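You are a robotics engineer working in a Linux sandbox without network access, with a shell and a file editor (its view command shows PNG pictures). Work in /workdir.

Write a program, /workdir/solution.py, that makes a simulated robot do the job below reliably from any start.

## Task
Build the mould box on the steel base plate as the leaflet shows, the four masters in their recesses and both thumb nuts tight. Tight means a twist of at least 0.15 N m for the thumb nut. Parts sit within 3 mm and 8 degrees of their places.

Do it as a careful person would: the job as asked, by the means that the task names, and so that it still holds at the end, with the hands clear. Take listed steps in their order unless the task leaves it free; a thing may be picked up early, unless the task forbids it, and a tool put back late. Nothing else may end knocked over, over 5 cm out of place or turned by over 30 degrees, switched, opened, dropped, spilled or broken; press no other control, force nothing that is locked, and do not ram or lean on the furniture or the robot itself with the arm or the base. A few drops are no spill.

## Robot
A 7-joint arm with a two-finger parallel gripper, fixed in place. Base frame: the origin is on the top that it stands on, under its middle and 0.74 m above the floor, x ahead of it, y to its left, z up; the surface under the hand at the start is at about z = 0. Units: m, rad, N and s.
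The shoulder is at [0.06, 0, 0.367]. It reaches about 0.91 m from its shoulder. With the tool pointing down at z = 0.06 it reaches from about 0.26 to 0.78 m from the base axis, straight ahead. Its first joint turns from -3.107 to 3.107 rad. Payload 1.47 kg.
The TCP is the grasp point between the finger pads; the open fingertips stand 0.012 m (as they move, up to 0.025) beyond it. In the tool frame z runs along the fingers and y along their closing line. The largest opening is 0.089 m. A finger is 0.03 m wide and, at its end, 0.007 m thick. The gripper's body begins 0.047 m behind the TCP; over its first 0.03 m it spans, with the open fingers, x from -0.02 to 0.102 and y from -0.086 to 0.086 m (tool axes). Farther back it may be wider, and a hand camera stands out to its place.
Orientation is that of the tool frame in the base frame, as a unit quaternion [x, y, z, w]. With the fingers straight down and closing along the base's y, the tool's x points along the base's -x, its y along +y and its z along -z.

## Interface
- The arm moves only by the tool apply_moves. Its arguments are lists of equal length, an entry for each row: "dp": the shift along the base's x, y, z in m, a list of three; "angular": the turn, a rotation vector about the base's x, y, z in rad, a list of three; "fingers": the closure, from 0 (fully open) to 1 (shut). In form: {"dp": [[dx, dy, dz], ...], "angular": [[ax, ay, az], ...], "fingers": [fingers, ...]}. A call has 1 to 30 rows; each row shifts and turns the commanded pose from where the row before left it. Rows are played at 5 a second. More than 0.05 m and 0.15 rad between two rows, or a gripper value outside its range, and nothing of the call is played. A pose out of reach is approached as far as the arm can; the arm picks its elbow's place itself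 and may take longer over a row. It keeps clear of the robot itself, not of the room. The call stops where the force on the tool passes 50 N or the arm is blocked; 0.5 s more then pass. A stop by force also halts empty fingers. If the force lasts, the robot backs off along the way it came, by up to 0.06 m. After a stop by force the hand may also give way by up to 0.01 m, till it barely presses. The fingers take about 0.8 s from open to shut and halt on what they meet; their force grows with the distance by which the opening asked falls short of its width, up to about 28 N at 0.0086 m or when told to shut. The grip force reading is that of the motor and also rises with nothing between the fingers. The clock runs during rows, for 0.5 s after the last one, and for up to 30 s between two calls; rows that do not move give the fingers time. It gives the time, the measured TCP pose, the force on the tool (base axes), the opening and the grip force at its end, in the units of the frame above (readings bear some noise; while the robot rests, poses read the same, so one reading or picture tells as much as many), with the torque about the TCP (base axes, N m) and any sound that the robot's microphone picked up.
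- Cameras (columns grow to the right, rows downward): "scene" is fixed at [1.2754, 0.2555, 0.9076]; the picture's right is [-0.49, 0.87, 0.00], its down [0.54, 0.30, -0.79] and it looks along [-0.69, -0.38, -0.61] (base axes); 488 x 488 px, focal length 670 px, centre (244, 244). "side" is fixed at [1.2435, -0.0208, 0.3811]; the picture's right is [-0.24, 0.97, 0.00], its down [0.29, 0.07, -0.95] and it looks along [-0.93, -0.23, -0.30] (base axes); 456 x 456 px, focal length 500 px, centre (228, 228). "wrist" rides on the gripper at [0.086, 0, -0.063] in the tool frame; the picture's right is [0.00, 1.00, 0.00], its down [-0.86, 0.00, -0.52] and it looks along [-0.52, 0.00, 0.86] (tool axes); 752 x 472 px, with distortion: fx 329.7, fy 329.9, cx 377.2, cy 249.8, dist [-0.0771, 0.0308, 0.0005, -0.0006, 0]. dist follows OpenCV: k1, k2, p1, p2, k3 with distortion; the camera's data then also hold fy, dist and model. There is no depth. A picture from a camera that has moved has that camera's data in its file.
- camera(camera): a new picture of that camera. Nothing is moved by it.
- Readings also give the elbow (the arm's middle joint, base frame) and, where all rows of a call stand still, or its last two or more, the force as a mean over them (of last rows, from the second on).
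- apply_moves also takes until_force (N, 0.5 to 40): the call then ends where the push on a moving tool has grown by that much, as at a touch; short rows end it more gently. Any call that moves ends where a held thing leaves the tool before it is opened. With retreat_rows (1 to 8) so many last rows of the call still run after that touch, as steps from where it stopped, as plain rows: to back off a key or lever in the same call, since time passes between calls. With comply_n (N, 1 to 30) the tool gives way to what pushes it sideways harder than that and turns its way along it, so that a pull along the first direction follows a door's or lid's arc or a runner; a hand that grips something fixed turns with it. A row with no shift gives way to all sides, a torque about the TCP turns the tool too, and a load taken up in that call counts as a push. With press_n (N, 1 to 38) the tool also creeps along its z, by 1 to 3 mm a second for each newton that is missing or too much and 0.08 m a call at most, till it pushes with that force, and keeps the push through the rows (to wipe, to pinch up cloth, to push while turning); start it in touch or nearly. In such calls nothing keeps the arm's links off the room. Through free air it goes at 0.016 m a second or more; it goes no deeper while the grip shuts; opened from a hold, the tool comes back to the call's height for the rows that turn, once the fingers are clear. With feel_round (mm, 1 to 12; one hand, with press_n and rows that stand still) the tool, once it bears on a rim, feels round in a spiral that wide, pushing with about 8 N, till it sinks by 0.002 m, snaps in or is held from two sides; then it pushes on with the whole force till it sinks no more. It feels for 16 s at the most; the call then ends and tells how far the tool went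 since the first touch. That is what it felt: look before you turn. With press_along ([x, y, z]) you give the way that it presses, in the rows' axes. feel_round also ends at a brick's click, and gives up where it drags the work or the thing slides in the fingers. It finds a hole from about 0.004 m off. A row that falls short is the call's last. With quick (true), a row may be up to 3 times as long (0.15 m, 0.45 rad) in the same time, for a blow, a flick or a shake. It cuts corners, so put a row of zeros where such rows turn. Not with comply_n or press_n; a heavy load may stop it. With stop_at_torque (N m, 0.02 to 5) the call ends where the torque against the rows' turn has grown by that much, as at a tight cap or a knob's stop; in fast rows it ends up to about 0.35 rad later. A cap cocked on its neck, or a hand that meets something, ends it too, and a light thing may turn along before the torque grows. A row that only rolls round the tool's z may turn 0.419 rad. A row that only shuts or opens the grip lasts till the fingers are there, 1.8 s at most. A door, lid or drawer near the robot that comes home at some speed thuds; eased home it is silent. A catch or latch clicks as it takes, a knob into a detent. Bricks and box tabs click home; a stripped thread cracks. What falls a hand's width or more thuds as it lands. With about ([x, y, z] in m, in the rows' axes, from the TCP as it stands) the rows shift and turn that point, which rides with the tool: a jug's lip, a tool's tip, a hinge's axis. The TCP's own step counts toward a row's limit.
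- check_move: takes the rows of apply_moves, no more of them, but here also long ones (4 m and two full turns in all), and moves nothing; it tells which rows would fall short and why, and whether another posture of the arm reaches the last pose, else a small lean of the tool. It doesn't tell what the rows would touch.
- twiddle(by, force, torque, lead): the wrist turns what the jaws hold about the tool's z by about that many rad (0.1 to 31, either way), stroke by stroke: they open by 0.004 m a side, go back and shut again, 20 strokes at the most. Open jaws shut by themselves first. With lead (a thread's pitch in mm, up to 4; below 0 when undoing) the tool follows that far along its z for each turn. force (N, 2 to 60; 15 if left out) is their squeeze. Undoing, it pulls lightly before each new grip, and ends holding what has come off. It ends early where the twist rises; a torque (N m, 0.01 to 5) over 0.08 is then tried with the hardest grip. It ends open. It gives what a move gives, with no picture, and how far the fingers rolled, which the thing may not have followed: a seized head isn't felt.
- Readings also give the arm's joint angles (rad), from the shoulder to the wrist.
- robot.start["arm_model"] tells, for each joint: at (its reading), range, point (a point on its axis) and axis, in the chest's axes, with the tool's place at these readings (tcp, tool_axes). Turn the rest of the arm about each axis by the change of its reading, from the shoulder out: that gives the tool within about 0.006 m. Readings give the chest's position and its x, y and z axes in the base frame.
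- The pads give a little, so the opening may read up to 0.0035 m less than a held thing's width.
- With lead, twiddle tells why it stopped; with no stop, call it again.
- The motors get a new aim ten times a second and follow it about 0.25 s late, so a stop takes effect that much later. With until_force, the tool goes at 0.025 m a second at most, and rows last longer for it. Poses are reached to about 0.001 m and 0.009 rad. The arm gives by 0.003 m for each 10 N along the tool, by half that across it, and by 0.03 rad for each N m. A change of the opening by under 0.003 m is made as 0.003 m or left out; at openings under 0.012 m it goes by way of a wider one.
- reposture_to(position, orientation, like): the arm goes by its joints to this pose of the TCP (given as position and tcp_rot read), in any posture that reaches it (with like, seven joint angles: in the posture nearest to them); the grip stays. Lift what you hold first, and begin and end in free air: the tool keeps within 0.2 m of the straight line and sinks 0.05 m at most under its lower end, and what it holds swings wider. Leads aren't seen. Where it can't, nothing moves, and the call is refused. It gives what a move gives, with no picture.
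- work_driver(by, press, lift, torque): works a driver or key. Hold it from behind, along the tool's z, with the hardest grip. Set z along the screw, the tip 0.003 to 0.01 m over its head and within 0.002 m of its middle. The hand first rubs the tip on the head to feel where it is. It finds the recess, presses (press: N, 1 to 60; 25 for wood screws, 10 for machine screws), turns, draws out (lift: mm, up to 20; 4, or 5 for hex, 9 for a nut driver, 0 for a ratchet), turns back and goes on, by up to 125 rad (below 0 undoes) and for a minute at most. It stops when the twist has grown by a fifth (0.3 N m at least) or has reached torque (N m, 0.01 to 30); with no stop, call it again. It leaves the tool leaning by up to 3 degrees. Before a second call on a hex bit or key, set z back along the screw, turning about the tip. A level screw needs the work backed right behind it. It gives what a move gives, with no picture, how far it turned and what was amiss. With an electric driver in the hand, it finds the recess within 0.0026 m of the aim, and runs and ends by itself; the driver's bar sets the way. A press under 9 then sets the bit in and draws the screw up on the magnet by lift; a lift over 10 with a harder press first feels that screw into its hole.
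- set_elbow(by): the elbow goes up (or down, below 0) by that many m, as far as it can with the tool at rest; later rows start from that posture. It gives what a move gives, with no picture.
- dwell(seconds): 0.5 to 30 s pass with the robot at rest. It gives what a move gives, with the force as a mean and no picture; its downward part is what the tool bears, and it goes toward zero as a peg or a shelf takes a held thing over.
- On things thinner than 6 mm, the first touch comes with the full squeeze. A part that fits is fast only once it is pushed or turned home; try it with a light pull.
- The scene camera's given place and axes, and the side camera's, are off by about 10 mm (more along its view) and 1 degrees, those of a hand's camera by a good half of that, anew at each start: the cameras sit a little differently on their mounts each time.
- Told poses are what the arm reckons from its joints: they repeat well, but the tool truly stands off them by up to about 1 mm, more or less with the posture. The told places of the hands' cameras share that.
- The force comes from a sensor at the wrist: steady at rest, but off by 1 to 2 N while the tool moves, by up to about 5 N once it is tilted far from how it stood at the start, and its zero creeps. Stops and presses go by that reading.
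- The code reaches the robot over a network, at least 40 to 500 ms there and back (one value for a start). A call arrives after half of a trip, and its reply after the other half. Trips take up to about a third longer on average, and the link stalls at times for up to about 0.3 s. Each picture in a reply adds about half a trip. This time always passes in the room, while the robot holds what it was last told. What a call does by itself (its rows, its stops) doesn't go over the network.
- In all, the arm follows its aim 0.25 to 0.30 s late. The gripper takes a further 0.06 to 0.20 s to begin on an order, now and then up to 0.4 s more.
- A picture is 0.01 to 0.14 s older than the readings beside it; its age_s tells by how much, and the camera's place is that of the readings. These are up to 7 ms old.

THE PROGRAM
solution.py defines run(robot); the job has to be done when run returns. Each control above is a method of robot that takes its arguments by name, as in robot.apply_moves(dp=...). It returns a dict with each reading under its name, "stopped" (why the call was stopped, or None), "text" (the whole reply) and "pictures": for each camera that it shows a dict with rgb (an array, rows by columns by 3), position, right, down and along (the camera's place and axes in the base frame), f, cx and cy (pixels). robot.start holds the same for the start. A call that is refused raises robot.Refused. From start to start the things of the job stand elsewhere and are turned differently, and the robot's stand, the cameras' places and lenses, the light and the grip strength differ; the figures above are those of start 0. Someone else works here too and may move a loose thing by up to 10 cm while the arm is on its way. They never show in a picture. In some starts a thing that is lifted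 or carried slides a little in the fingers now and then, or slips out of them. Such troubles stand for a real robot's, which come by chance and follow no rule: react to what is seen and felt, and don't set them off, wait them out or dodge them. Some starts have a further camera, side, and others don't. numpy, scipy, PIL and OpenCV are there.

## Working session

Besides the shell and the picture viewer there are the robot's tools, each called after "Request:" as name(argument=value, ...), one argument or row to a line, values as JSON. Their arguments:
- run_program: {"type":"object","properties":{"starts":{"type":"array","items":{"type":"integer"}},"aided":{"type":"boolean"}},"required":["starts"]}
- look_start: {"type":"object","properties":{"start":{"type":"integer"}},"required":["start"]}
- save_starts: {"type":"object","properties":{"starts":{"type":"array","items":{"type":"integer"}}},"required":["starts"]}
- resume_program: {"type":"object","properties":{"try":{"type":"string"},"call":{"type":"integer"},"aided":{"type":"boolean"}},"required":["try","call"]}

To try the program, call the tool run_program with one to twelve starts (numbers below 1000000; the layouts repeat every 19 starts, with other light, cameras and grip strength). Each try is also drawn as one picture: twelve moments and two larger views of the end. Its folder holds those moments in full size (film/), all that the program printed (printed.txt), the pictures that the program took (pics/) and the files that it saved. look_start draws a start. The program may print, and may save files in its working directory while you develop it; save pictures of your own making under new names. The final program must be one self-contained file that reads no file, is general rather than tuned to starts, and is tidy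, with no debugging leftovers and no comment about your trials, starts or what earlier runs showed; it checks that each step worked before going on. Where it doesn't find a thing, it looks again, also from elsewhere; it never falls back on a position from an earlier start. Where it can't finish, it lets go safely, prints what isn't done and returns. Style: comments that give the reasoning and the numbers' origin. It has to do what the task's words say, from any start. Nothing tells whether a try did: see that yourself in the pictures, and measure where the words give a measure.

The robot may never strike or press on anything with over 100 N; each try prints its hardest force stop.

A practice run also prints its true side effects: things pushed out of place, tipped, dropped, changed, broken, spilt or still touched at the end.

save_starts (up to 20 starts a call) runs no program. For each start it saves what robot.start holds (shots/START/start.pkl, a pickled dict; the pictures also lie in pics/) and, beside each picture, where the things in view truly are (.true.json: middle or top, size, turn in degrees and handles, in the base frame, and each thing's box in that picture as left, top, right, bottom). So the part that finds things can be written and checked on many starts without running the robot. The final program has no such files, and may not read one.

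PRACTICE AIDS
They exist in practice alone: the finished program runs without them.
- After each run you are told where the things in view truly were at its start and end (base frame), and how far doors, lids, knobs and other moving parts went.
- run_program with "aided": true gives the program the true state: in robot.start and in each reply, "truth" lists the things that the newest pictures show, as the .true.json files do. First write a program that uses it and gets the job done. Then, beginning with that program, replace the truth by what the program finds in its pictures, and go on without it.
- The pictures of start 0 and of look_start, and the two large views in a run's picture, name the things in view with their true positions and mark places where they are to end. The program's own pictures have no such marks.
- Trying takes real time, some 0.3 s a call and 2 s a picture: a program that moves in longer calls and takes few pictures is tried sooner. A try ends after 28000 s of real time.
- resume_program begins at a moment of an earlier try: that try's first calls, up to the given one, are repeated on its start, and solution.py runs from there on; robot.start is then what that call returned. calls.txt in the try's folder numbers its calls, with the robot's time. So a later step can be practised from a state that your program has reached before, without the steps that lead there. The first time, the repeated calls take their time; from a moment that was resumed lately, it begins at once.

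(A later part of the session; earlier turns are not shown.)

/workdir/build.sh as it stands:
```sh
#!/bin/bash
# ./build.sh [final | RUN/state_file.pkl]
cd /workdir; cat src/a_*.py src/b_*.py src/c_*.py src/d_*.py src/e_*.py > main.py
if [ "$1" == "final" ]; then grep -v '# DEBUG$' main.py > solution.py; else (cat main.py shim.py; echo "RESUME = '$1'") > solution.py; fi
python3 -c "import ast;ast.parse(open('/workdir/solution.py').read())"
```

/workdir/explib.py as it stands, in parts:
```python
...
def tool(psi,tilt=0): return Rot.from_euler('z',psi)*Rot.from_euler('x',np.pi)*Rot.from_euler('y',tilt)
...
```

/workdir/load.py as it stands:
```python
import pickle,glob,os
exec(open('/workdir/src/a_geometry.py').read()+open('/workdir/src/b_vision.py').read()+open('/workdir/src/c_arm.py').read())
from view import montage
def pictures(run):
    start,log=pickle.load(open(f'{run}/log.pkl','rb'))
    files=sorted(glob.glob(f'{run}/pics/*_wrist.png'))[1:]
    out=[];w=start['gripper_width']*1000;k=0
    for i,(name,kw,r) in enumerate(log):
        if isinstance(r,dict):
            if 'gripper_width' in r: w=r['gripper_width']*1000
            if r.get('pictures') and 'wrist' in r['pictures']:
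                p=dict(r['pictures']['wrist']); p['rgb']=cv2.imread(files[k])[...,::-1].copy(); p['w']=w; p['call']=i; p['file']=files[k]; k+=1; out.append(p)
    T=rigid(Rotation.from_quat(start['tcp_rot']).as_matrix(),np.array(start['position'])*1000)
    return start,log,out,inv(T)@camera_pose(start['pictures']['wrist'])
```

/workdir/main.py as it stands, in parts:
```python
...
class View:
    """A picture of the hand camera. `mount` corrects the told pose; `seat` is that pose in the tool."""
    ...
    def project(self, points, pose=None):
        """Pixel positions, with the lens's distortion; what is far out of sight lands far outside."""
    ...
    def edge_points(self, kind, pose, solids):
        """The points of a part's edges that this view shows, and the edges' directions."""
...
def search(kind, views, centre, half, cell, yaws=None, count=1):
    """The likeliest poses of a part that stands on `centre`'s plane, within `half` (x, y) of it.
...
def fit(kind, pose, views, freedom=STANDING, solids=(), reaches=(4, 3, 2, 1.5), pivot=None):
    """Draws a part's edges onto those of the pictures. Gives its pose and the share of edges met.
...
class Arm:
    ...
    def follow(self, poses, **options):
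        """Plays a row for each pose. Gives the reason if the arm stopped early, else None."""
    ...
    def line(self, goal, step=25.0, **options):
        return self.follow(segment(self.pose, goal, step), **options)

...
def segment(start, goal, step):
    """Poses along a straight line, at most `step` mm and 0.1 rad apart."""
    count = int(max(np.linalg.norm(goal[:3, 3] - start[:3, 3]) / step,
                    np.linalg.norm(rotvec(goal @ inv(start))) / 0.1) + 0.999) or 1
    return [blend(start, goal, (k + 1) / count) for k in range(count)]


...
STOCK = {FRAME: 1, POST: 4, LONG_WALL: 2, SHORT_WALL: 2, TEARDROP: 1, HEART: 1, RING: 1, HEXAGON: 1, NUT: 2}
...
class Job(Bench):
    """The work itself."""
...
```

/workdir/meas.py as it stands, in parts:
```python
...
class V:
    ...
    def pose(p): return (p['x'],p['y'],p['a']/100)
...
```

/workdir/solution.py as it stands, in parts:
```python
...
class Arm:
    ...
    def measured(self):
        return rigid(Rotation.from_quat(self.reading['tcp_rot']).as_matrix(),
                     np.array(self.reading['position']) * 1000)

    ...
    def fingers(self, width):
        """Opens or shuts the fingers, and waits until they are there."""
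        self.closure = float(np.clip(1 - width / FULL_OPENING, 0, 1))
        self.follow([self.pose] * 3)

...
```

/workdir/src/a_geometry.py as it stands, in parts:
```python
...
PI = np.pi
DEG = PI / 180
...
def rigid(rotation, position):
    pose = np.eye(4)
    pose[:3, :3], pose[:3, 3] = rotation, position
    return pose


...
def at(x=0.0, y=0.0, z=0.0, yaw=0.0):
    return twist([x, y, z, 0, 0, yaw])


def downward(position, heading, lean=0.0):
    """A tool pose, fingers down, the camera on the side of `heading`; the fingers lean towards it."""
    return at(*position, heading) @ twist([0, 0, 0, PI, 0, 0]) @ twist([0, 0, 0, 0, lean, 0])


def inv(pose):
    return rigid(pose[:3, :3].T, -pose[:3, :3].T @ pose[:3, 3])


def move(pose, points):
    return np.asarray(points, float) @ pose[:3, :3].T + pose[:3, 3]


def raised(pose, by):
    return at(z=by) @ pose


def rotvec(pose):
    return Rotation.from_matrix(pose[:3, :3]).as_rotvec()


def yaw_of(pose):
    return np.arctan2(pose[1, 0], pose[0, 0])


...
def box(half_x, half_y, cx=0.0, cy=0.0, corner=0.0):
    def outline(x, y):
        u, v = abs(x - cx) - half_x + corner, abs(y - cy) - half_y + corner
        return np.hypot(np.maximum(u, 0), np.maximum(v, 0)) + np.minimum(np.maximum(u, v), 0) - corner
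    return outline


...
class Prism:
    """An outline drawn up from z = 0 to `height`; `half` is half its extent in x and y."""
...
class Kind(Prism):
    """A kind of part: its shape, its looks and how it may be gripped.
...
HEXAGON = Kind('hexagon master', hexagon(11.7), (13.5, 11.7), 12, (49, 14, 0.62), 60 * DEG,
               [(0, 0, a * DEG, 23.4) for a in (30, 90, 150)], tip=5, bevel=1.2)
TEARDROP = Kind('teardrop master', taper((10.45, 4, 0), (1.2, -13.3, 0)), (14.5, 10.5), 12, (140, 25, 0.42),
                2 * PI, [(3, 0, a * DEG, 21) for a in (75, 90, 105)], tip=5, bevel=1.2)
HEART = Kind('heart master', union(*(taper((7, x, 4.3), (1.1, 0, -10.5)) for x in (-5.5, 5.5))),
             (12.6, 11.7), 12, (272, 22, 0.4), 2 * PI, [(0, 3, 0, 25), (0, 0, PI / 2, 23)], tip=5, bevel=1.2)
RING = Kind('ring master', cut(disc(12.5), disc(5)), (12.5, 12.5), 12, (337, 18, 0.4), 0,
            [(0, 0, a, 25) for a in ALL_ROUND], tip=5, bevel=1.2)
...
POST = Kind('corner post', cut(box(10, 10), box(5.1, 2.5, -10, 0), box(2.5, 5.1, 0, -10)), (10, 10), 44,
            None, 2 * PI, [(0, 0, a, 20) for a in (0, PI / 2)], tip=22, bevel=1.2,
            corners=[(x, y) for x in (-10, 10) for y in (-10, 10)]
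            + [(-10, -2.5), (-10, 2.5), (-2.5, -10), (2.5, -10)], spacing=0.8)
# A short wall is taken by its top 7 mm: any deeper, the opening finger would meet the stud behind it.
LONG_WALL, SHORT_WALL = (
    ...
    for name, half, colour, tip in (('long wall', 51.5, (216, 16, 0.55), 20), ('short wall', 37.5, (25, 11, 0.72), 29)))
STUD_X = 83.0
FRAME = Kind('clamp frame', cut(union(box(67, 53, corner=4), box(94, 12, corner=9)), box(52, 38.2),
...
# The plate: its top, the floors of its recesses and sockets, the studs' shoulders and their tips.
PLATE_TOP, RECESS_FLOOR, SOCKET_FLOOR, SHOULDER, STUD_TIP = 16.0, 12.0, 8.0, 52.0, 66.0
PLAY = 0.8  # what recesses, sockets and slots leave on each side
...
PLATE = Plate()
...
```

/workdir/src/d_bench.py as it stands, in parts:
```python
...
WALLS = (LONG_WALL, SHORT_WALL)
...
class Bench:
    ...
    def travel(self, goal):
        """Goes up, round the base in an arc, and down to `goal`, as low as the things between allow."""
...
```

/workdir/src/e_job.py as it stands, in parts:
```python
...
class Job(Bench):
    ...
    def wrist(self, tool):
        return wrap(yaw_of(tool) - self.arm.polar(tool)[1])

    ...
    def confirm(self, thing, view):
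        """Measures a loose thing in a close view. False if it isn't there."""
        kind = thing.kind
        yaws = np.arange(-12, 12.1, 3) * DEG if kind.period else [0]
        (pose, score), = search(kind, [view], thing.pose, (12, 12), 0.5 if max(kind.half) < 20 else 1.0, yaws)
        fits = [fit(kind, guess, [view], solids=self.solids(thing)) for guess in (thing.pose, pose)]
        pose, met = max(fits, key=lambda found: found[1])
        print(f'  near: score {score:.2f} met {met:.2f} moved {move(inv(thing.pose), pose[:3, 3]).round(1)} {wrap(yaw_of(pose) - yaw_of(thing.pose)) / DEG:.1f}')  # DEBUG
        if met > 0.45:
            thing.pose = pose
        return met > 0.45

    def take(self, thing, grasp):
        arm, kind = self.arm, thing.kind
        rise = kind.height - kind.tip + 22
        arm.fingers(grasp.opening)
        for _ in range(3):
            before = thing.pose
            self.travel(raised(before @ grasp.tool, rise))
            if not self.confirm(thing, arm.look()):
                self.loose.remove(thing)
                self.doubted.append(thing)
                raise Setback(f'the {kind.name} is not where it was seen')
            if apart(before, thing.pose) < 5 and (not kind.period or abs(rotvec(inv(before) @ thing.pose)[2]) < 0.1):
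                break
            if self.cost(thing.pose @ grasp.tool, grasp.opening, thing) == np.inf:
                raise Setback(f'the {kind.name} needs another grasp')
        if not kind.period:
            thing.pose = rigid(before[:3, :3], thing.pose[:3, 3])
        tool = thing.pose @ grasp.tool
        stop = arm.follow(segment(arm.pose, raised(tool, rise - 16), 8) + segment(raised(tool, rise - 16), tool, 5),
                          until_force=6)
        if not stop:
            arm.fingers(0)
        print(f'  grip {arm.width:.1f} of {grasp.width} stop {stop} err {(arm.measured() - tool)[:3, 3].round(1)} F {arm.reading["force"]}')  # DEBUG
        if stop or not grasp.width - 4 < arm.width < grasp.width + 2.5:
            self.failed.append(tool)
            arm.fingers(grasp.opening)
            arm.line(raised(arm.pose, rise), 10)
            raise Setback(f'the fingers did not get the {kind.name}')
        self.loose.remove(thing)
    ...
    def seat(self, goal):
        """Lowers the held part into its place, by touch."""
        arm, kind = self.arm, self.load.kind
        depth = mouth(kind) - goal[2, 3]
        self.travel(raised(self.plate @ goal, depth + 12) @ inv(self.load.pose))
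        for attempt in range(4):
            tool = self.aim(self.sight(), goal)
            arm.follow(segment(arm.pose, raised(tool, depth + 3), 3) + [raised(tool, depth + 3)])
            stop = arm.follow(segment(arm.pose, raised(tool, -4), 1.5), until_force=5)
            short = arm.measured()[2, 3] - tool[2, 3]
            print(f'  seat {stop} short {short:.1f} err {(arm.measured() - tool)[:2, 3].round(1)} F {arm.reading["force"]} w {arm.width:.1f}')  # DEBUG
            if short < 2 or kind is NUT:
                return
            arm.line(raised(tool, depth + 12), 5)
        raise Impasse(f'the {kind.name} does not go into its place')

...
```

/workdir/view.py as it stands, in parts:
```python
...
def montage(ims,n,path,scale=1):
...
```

View /workdir/pics/a.png

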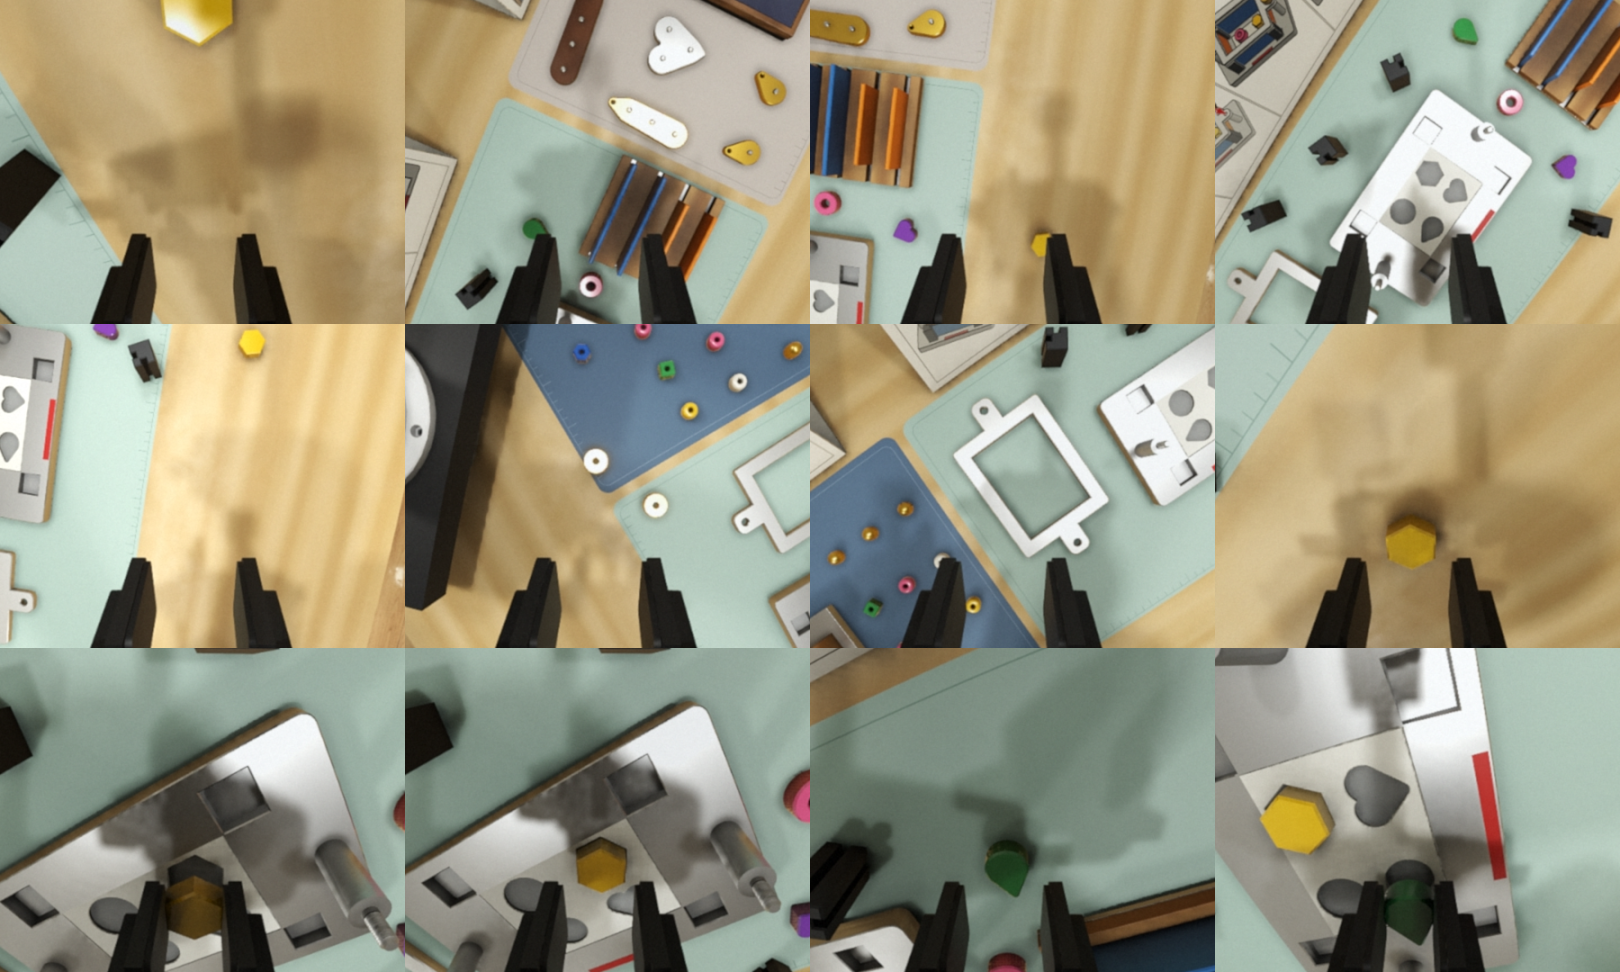

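View /workdir/pics/b.png

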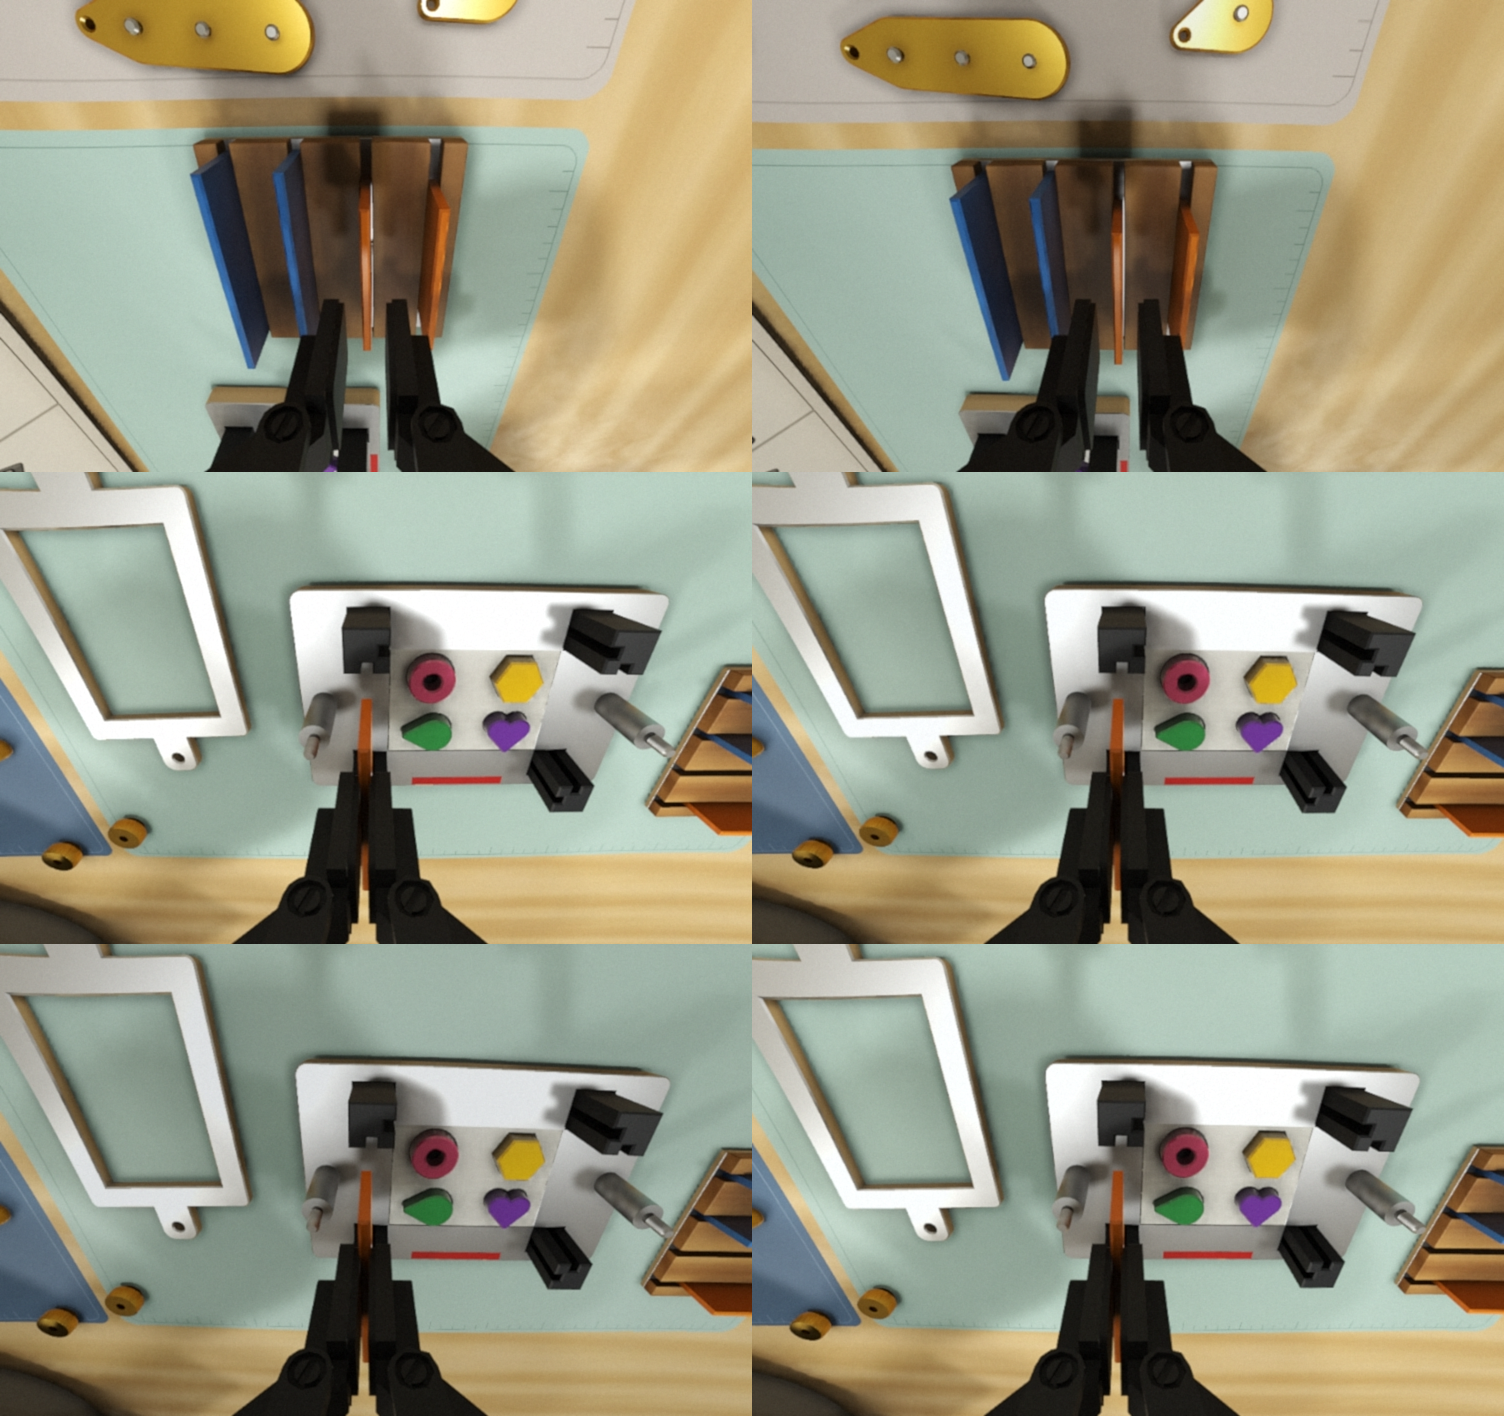

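```bash
cd /workdir && sed -i 's/= 16.0, 12.0, 8.0, 52.0, 66.0/= 16.0, 13.0, 8.0, 52.0, 66.0/' src/a_geometry.py && ./build.sh && cat > dev.py <<'E'
import pickle,glob,os,sys,time,re
exec(open('/workdir/main.py').read())
exec(open('/workdir/load.py').read().split('from view import montage')[1]); from view import montage
KINDS={k.name:k for k in [*STOCK,PLATE]}
def state(f):
    class U(pickle.Unpickler):
        def persistent_load(s,p): return None if p[0]=='robot' else KINDS[p[1]] if p[0]=='kind' else globals()[p[1]] if p[0]=='class' else Prism(box(*p[1]),p[1],p[2])
    j=Job.__new__(Job); j.__dict__.update(U(open(f,'rb')).load()); return j
def opened(run,n=None):
    s,l,P,seat=pictures(run); j=state(sorted(glob.glob(f'{run}/state_{"%02d"%n if n is not None else ""}*'))[0])
    V=[View(p,j.arm.mount,j.arm.seat,p['w']) for p in P]
    return j,V,l
def draw(v,kind,pose,solids=(),sc=2,crop=None,im=None,col=(255,0,0),gamma=0.6):
    if im is None: im=cv2.resize(((v.picture['rgb']/255.)**gamma*255).astype(np.uint8),None,fx=sc,fy=sc,interpolation=cv2.INTER_CUBIC)
    P,_=v.edge_points(kind,pose,solids); uv=(v.project(move(pose,P))+0.5)*sc-0.5
    for u in uv: cv2.circle(im,(int(u[0]*8),int(u[1]*8)),7,col,-1,cv2.LINE_AA,3)
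    if crop:
        c=np.clip((v.project(move(pose,[0,0,kind.height/2]))*sc).astype(int),0,np.array(im.shape[1::-1])); im=cv2.copyMakeBorder(im,crop,crop,crop,crop,0)[c[1]:c[1]+2*crop,c[0]:c[0]+2*crop]
    return im
np.set_printoptions(suppress=True,linewidth=150)
E
cat > t8.py <<'E'
exec(open('dev.py').read())
j,V,l=opened('runs/006_start3',1)
ims=[]
for n,kind in enumerate([HEXAGON,TEARDROP,HEART,RING,POST,POST,POST,POST]):
    h,v,s=V[20+3*n:23+3*n]
    (p,_),=search(kind,[h],at(*h.tool[:2,3]),(8,8),0.5); p,m=fit(kind,p,[h])
    pz,mz=fit(kind,p,[h],(5,5,5,1e-4,1e-4,.2))
    g=[r for nme,kw,r in l[h.picture['call']:v.picture['call']] if nme=='apply_moves' and kw['fingers'][0]==1][0]
    T=rigid(Rotation.from_quat(g['tcp_rot']).as_matrix(),np.array(g['position'])*1000)
    hold=inv(T)@p
    q,mq=fit(kind,v.tool@hold,[v],(1.5,.4,.4,.004,.01,.03),pivot=v.tool@at(z=20))
    q2,mq2=fit(kind,v.tool@hold,[v],(3,3,3,.004,.01,.03),pivot=v.tool@at(z=20))
    print(kind.name,'hover zfree',(inv(h.tool)@pz-inv(h.tool)@p)[:3,3].round(2),'hold',hold[:3,3].round(2),(inv(v.tool)@q)[:3,3].round(2),(inv(v.tool)@q2)[:3,3].round(2), 'tilt',(rotvec(inv(downward([0,0,0],yaw_of(T)))@T)/DEG).round(2),(rotvec(inv(downward([0,0,0],yaw_of(v.tool)))@v.tool)/DEG).round(2))
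    if n<6: ims+=[draw(h,kind,p,sc=4,crop=200),draw(v,kind,q,sc=4,crop=200)]
montage(ims,4,'pics/a.png')
E
python3 t8.py
```

```text
hexagon master hover zfree [-0.4  -0.02  0.51] hold [-0.24 -0.2  30.3 ] [ 0.03 -0.07 30.48] [-0.68  0.07 31.19] tilt [ 0.11 -0.11  0.  ] [-0.25 -0.16 -0.  ]
teardrop master hover zfree [-0.15  0.    0.21] hold [-3.19  1.09 30.1 ] [-2.55  1.08 30.18] [-2.66  1.07 30.29] tilt [ 0.14 -0.09  0.  ] [-0.18 -0.24 -0.  ]
heart master hover zfree [-0.87 -0.02  1.21] hold [-3.06  0.02 30.09] [-2.85 -0.02 30.31] [-3.76 -0.1  31.13] tilt [-0.14  0.18  0.  ] [ 0.1  -0.16  0.  ]
ring master hover zfree [-0.36 -0.02  0.49] hold [ 0.05 -0.   30.1 ] [ 0.97  0.14 30.24] [ 0.81  0.15 30.42] tilt [ 0.11 -0.04  0.  ] [-0.03  0.03  0.  ]
corner post hover zfree [ 0.01  0.   -0.02] hold [ 0.53 -0.27 46.6 ] [ 1.68 -0.02 46.78] [ 1.51  0.01 47.02] tilt [-0.15 -0.21 -0.  ] [-0.08 -0.2  -0.  ]
corner post hover zfree [-0.23 -0.02  0.34] hold [-0.03  0.02 46.9 ] [ 1.06  0.04 47.07] [ 0.9   0.05 47.28] tilt [ 0.04 -0.16  0.  ] [-0.   -0.21 -0.  ]
corner post hover zfree [-0.45 -0.02  0.65] hold [-0.08 -0.12 46.7 ] [ 0.49  0.09 47.06] [ 0.13  0.1  47.5 ] tilt [ 0.16  0.02 -0.  ] [-0.1 -0.1 -0. ]
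corner post hover zfree [-0.38 -0.02  0.58] hold [-0.32  0.3  46.7 ] [ 0.44  0.21 46.96] [ 0.28  0.17 47.19] tilt [ 0.02 -0.16  0.  ] [ 0.18 -0.07  0.  ]
```

View /workdir/pics/a.png

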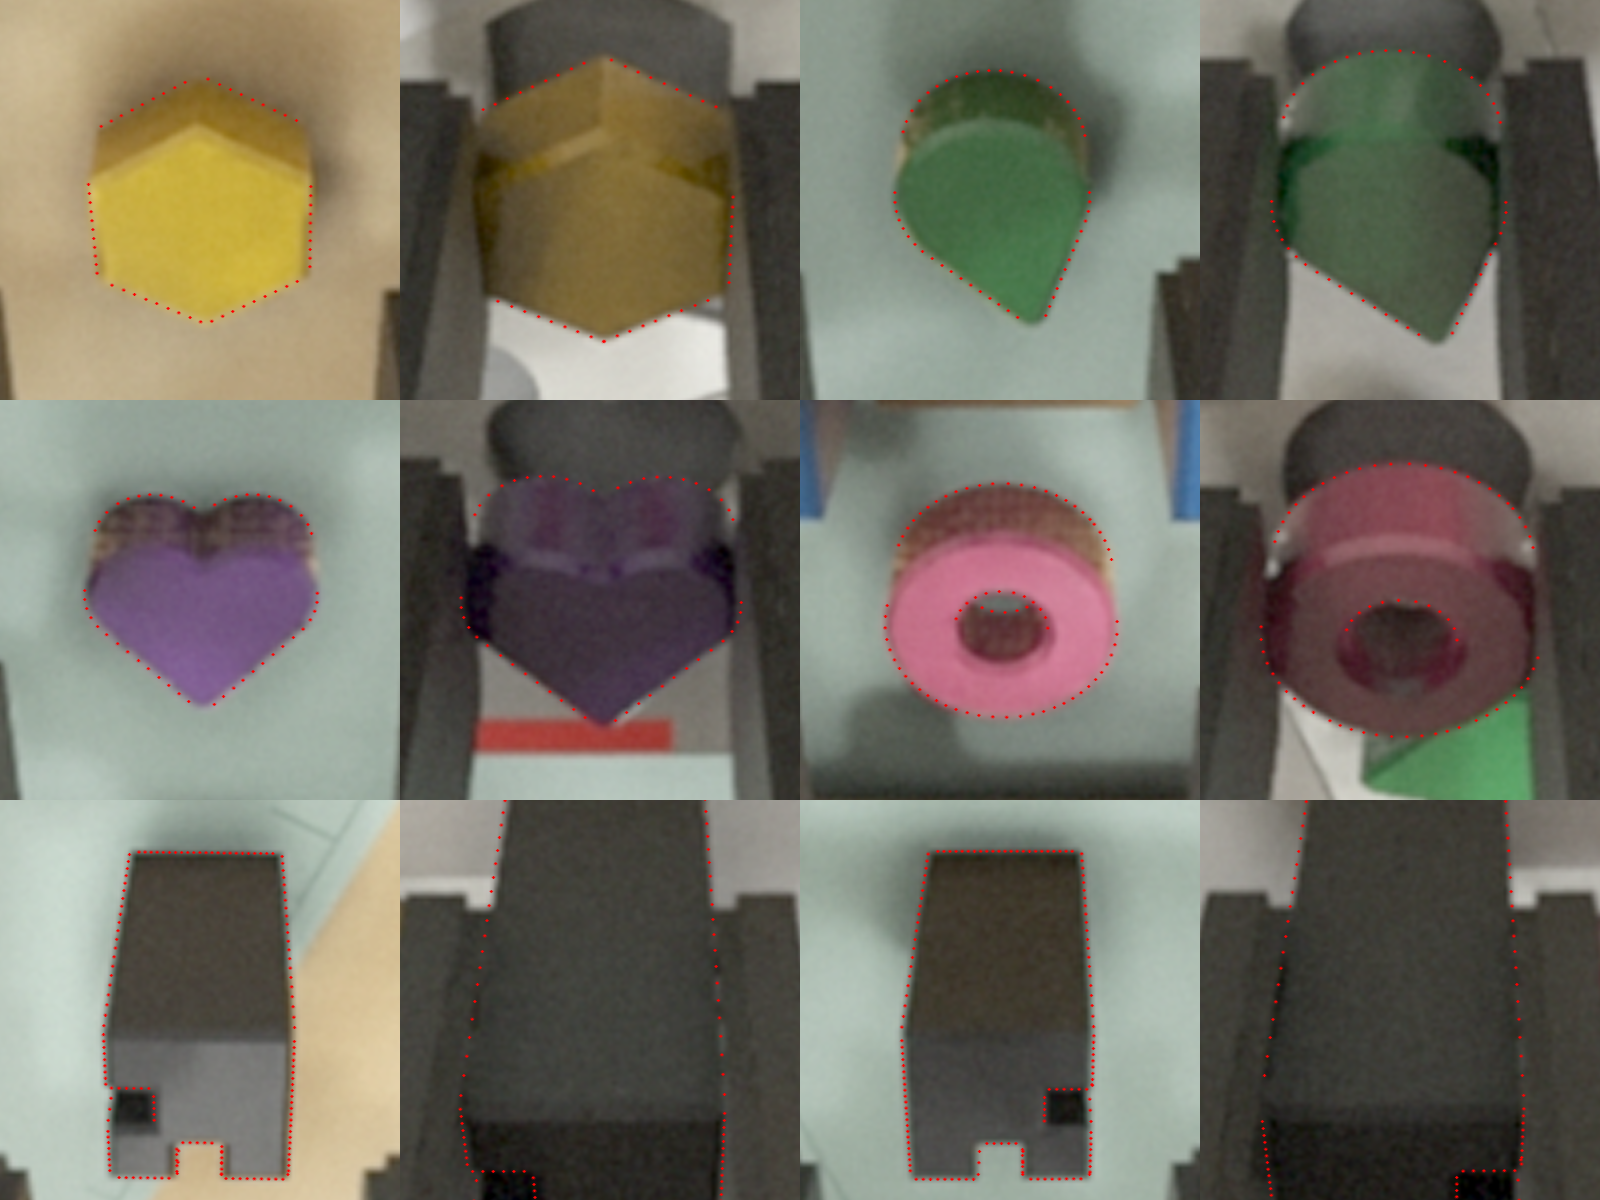

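```bash
cd /workdir && python3 - <<'E'
s=open('src/a_geometry.py').read()
old=s[s.index("# A short wall is taken"):s.index("STUD_X = 83.0")]
s=s.replace(old,'''

def wall(name, half, colour, tip):
    """A wall. Its ends are short but alone tell where it is lengthwise, so they get many points."""
    kind = Kind(name, box(half, 2), (half, 2), 36, colour, PI, [(0, 0, PI / 2, 4)], tip=tip,
                corners=[(x, y) for x in (-half, half) for y in (-2, 2)], spacing=half / 25)
    ends = np.array([(x, y) for x in (-half, half) for y in np.linspace(-1, 1, 14)])
    kind.rim, kind.normal = np.vstack([kind.rim, ends]), np.vstack([kind.normal, ends * [1 / half, 0]])
    return kind


# A short wall is taken by its top 7 mm: any deeper, the opening finger would meet the stud behind it.
LONG_WALL, SHORT_WALL = wall('long wall', 51.5, (216, 16, 0.55), 20), wall('short wall', 37.5, (25, 11, 0.72), 29)
''')
open('src/a_geometry.py','w').write(s)
s=open('src/e_job.py').read()
s=s.replace("""            self.travel(raised(before @ grasp.tool, rise))
""","""            self.travel(raised(before @ grasp.tool, rise) @ at(y=20 * (kind in WALLS)))
""")
s=s.replace("""        stop = arm.follow(segment(arm.pose, raised(tool, rise - 16), 8) + segment(raised(tool, rise - 16), tool, 5),
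                          until_force=6)
""","""        stop = (arm.follow(segment(arm.pose, raised(tool, rise - 14), 6) + [raised(tool, rise - 14)])
                or arm.line(tool, 5, until_force=6))
""")
s=s.replace("""        pose, met = max(fits, key=lambda found: found[1])
        print(f'  near""","""        pose, met = fits[int(fits[1][1] > fits[0][1] + 0.05)]
        print(f'  near""")
s=s.replace("""print(f'  seat {stop} short""","""print(f'  seat {stop and stop[11:60]} short""")
open('src/e_job.py','w').write(s)
E
./build.sh 006_start3/state_08_call257.pkl; sed -n '255,260p' runs/006_start3/calls.txt | cut -c1-200; head -3 runs/006_start3/calls.txt | cut -c1-200
```

```text
255 498.8 s apply_moves
256 501.3 s apply_moves
257 501.6 s camera
258 503.6 s apply_moves
259 504.9 s apply_moves
260 507.0 s apply_moves
1 2.0 s apply_moves
2 3.5 s apply_moves
3 5.2 s apply_moves
```

Request:
resume_program(
  try="006_start3",
  call=257,
)

```text
start 3: the program ran to its end; ended at 611 s after 50 calls; force stops 0; side effects: mb wall2 is still touched; picture: runs/007_start3/film.png
truly, at the start (base frame, m): ring master middle [0.652, -0.205, 0.006], turned -44.0 degrees; hexagon master middle [0.439, -0.28, 0.006], turned 177.0 degrees; teardrop master middle [0.728, -0.172, 0.006], turned 129.0 degrees; heart master middle [0.578, -0.252, 0.006], turned 163.0 degrees; corner post middle [0.583, 0.059, 0.022], turned -167.0 degrees; corner post middle [0.518, -0.264, 0.022], turned -109.0 degrees; corner post middle [0.695, -0.096, 0.022], turned 105.0 degrees; corner post middle [0.634, -0.019, 0.022], turned -65.0 degrees; long wall middle [0.701, -0.276, 0.024], turned -45.0 degrees; long wall middle [0.722, -0.255, 0.024], turned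 -45.0 degrees; short wall middle [0.658, -0.319, 0.024], turned -45.0 degrees; short wall middle [0.68, -0.298, 0.024], turned -45.0 degrees; clamp frame middle [0.459, 0.054, 0.004], turned 47.0 degrees; thumb nut middle [0.234, 0.016, 0.008], turned -46.0 degrees; thumb nut middle [0.304, -0.012, 0.008], turned -93.0 degrees; moulding base plate middle [0.566, -0.107, 0.033], turned -45.0 degrees
truly, at the end (base frame, m): ring master middle [0.561, -0.078, 0.019], turned 31.0 degrees; hexagon master middle [0.594, -0.112, 0.019], turned -165.0 degrees; teardrop master middle [0.537, -0.102, 0.019], turned 45.0 degrees; heart master middle [0.57, -0.136, 0.019], turned -44.0 degrees; corner post middle [0.576, -0.178, 0.03], turned -135.0 degrees; corner post middle [0.637, -0.117, 0.03], turned -45.0 degrees; corner post middle [0.495, -0.097, 0.03], turned 135.0 degrees; corner post middle [0.556, -0.036, 0.03], turned 45.0 degrees; long wall middle [0.701, -0.276, 0.024], turned -45.0 degrees; long wall middle [0.722, -0.255, 0.024], turned -45.0 degrees; short wall middle [0.605, -0.147, 0.08], turned 46.0 degrees; short wall middle [0.526, -0.066, 0.034], turned 45.0 degrees; clamp frame middle [0.459, 0.054, 0.004], turned 47.0 degrees; thumb nut middle [0.234, 0.016, 0.008], turned -46.0 degrees; thumb nut middle [0.304, -0.012, 0.008], turned -93.0 degrees; moulding base plate middle [0.566, -0.107, 0.033], turned -45.0 degrees
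short wall: cost 5.03 t 501
  near: score 0.71 met 0.75 moved [ 0.3  0.3 -0. ] -0.0
  grip 4.0 of 4 stop None err [ 0.3  0.2 -0.1] F [-0.2, -0.5, 0.7]
  held 0.79 [ 0.01 -0.3   0.52] [0.1 1.2 0.5] plate 0.83 [0.22 0.19 0.54] -0.02
  seat row 29: the force on the tool changed by as much  short -1.3 err [-0.   0.1] F [-0.1, -0.6, 1.1] w 4.0
  sits 0.77 [ 0.41 -0.27 -0.65] [-0.3 -0.3 -0.1]
short wall: cost 5.00 t 538
  near: score 0.65 met 0.64 moved [ 0.5  0.2 -0. ] -0.0
  grip 4.0 of 4 stop None err [-0.1 -0.1 -0. ] F [-0.3, -0.6, 0.6]
  held 0.70 [ 1.07 -0.14 -0.14] [ 0.  -0.   0.5] plate 0.82 [0.42 0.43 0.74] -0.01
  seat row 28: the force on the tool changed by as much  short 2.1 err [ 0.6 -0.2] F [-0.5, -0.6, 1.3] w 4.0
  held 0.66 [ 0.05 -0.17 -0.01] [ 0.2 -0.  -0. ] plate 0.80 [ 0.44 -0.02  0.57] -0.00
  seat row 28: the force on the tool changed by as much  short 2.4 err [-0.5 -0.3] F [0.0, -0.4, 1.3] w 4.0
  held 0.74 [ 0.01  0.14 -0.03] [-0.2 -0.   0.4] plate 0.81 [0.27 0.06 0.61] 0.06
  seat row 28: the force on the tool changed by as much  short 2.2 err [-0.9  0. ] F [1.0, -1.3, 0.3] w 4.0
  held 0.72 [0.03 0.13 0.  ] [-0.2  0.1  0. ] plate 0.81 [0.26 0.25 0.68] 0.03
  seat row 27: the force on the tool changed by as much  short 2.4 err [-0.2  0.5] F [-0.3, -0.6, 0.8] w 4.0
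the short wall does not go into its place
real 163 cpu 3
```

```bash
cd /workdir && ls runs/007_start3 runs/007_start3/pics | head -40 | tr '\n' ' '; python3 - <<'E'
exec(open('dev.py').read())
s,l=pickle.load(open('runs/007_start3/log.pkl','rb'))
for i,(n,kw,r) in enumerate(l):
    if 'until_force' in kw: print(i,len(kw['dp']),r['position'],r['force'],r['wrist_torque'],r['text'][-300:].replace('\n',' | ') if i>40 else '', r.get('sound'))
F=sorted(glob.glob('runs/007_start3/pics/*wrist.png'))
ims=[cv2.imread(f)[120:420,200:560,::-1] for f in F[-8:]]
montage([((i/255)**0.6*255).astype(np.uint8) for i in ims],3,'pics/a.png',1.5)
E
```

```text
runs/007_start3: calls.txt film film.png log.pkl pics printed.txt solution.py state_08_call257.pkl state_09_call277.pkl  runs/007_start3/pics: 298_wrist.json 298_wrist.png 304_wrist.json 304_wrist.png 314_wrist.json 314_wrist.png 319_wrist.json 319_wrist.png 326_wrist.json 326_wrist.png 335_wrist.json 335_wrist.png 340_wrist.json 340_wrist.png 344_wrist.json 344_wrist.png 348_wrist.json 348_wrist.png 7 3 [0.6796, -0.2978, 0.0593] [-0.3, -0.5, 0.5] [0.08, -0.05, 0.0]  None
16 29 [0.5262, -0.0664, 0.0693] [-0.1, -0.6, 1.1] [0.08, -0.02, 0.0]  None
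27 3 [0.658, -0.319, 0.0592] [-0.2, -0.4, 0.8] [0.07, -0.03, 0.01]  None
36 29 [0.6067, -0.1479, 0.0723] [-0.5, -0.6, 1.3] [0.13, -0.06, 0.02]  None
40 29 [0.6057, -0.1485, 0.0724] [0.0, -0.4, 1.3] [0.12, -0.09, -0.01]  None
44 29 [0.605, -0.148, 0.0722] [1.0, -1.3, 0.3] [0.05, -0.09, -0.05] llow a turn about the tool's z of: [4.712, -2.618] | chest position: [0.0, -0.0, 0.3672] | chest axes: [[1.0, 0.0, 0.0], [0.0, 1.0, 0.0], [0.0, 0.0, 1.0]] | stopped in row 28: the force on the tool changed by as much as was asked; the commanded pose now lies on the row's line, as far along as the tool got None
48 29 [0.6056, -0.1473, 0.0724] [-0.3, -0.6, 0.8] [0.08, -0.08, 0.01] llow a turn about the tool's z of: [4.712, -2.618] | chest position: [0.0, -0.0, 0.3672] | chest axes: [[1.0, 0.0, 0.0], [0.0, 1.0, 0.0], [0.0, 0.0, 1.0]] | stopped in row 27: the force on the tool changed by as much as was asked; the commanded pose now lies on the row's line, as far along as the tool got None
```

View /workdir/pics/a.png

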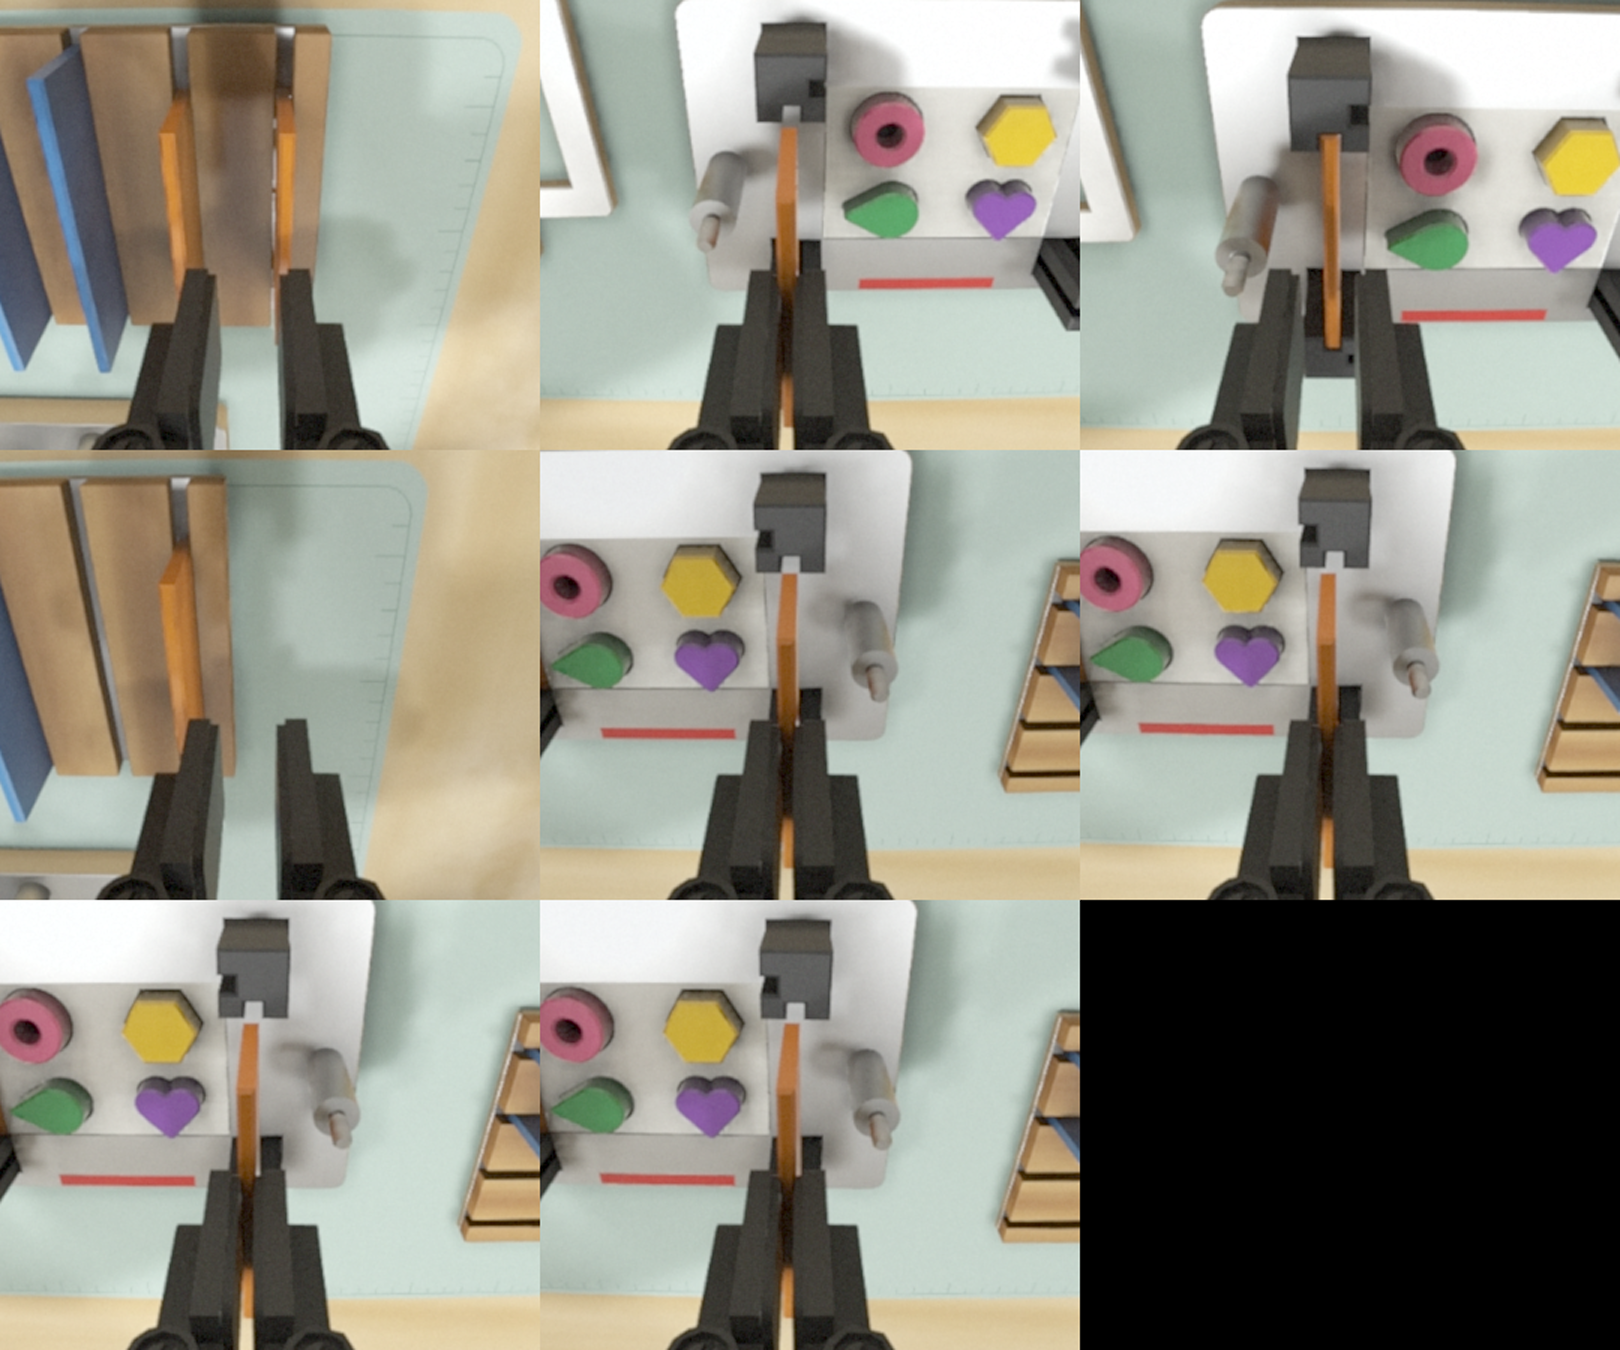

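```bash
cd /workdir && ./build.sh 006_start3/state_08_call257.pkl && cat >> solution.py <<'E'
def work(self):
    arm=self.arm
    arm.fingers(13)
    for dy in (0,13):
      for s in ((5,8,10,12,13.5,15,17,19,21,24) if dy==0 else (8,11,14)):
        top=self.plate@downward([-80+s+6.5,dy,70+25],PI/2)
        if s==5: self.travel(top)
        arm.line(top,8); arm.follow([top]*2)
        stop=arm.line(raised(top,-42),2,until_force=4)
        p=move(inv(self.plate),arm.measured()[:3,3])
        print(dy,s,bool(stop),p.round(1),'above tip',round(66-(p[2]-24.9),1),arm.width)
        arm.line(raised(arm.pose,top[2,3]-arm.pose[2,3]),10)
Job.work=work
E
```

```text
(no output)
```

Request:
resume_program(
  try="006_start3",
  call=257,
)

```text
start 3: the program ran to its end; ended at 607 s after 57 calls; force stops 0; side effects: none; picture: runs/008_start3/film.png
truly, at the start (base frame, m): ring master middle [0.652, -0.205, 0.006], turned -44.0 degrees; hexagon master middle [0.439, -0.28, 0.006], turned 177.0 degrees; teardrop master middle [0.728, -0.172, 0.006], turned 129.0 degrees; heart master middle [0.578, -0.252, 0.006], turned 163.0 degrees; corner post middle [0.583, 0.059, 0.022], turned -167.0 degrees; corner post middle [0.518, -0.264, 0.022], turned -109.0 degrees; corner post middle [0.695, -0.096, 0.022], turned 105.0 degrees; corner post middle [0.634, -0.019, 0.022], turned -65.0 degrees; long wall middle [0.701, -0.276, 0.024], turned -45.0 degrees; long wall middle [0.722, -0.255, 0.024], turned -45.0 degrees; short wall middle [0.658, -0.319, 0.024], turned -45.0 degrees; short wall middle [0.68, -0.298, 0.024], turned -45.0 degrees; clamp frame middle [0.459, 0.054, 0.004], turned 47.0 degrees; thumb nut middle [0.234, 0.016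, 0.008], turned -46.0 degrees; thumb nut middle [0.304, -0.012, 0.008], turned -93.0 degrees; moulding base plate middle [0.566, -0.107, 0.033], turned -45.0 degrees
truly, at the end (base frame, m): ring master middle [0.561, -0.078, 0.019], turned 31.0 degrees; hexagon master middle [0.594, -0.112, 0.019], turned -165.0 degrees; teardrop master middle [0.537, -0.102, 0.019], turned 45.0 degrees; heart master middle [0.57, -0.136, 0.019], turned -44.0 degrees; corner post middle [0.576, -0.177, 0.03], turned -135.0 degrees; corner post middle [0.637, -0.117, 0.03], turned -45.0 degrees; corner post middle [0.496, -0.097, 0.03], turned 135.0 degrees; corner post middle [0.556, -0.036, 0.03], turned 45.0 degrees; long wall middle [0.701, -0.276, 0.024], turned -45.0 degrees; long wall middle [0.722, -0.255, 0.024], turned -45.0 degrees; short wall middle [0.658, -0.319, 0.024], turned -45.0 degrees; short wall middle [0.68, -0.298, 0.024], turned -45.0 degrees; clamp frame middle [0.459, 0.054, 0.004], turned 47.0 degrees; thumb nut middle [0.234, 0.016, 0.008], turned -46.0 degrees; thumb nut middle [0.304, -0.012, 0.008], turned -93.0 degrees; moulding base plate middle [0.566, -0.107, 0.033], turned -45.0 degrees
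0 5 True [-67.8   0.2  91.1] above tip -0.2 13.100000000000001
0 8 True [-65.5   0.2  83.5] above tip 7.4 13.100000000000001
0 10 True [-64.2  -0.3  83.4] above tip 7.5 13.100000000000001
0 12 True [-61.2   0.5  83.4] above tip 7.5 13.100000000000001
0 13.5 True [-59.7  -0.2  82.5] above tip 8.4 13.100000000000001
0 15 True [-58.6  -0.5  69.1] above tip 21.8 13.100000000000001
0 17 True [-57.3   0.   69.3] above tip 21.6 13.100000000000001
0 19 False [-54.    0.3  53.3] above tip 37.6 13.100000000000001
0 21 False [-52.1  -0.   53.4] above tip 37.5 13.100000000000001
0 24 False [-49.3  -0.2  53. ] above tip 37.9 13.100000000000001
13 8 True [-64.6  12.8  77.3] above tip 13.6 13.100000000000001
13 11 True [-62.5  13.9  77.1] above tip 13.8 13.100000000000001
13 14 True [-59.8  13.1  67.5] above tip 23.4 13.100000000000001
real 96 cpu 2
```

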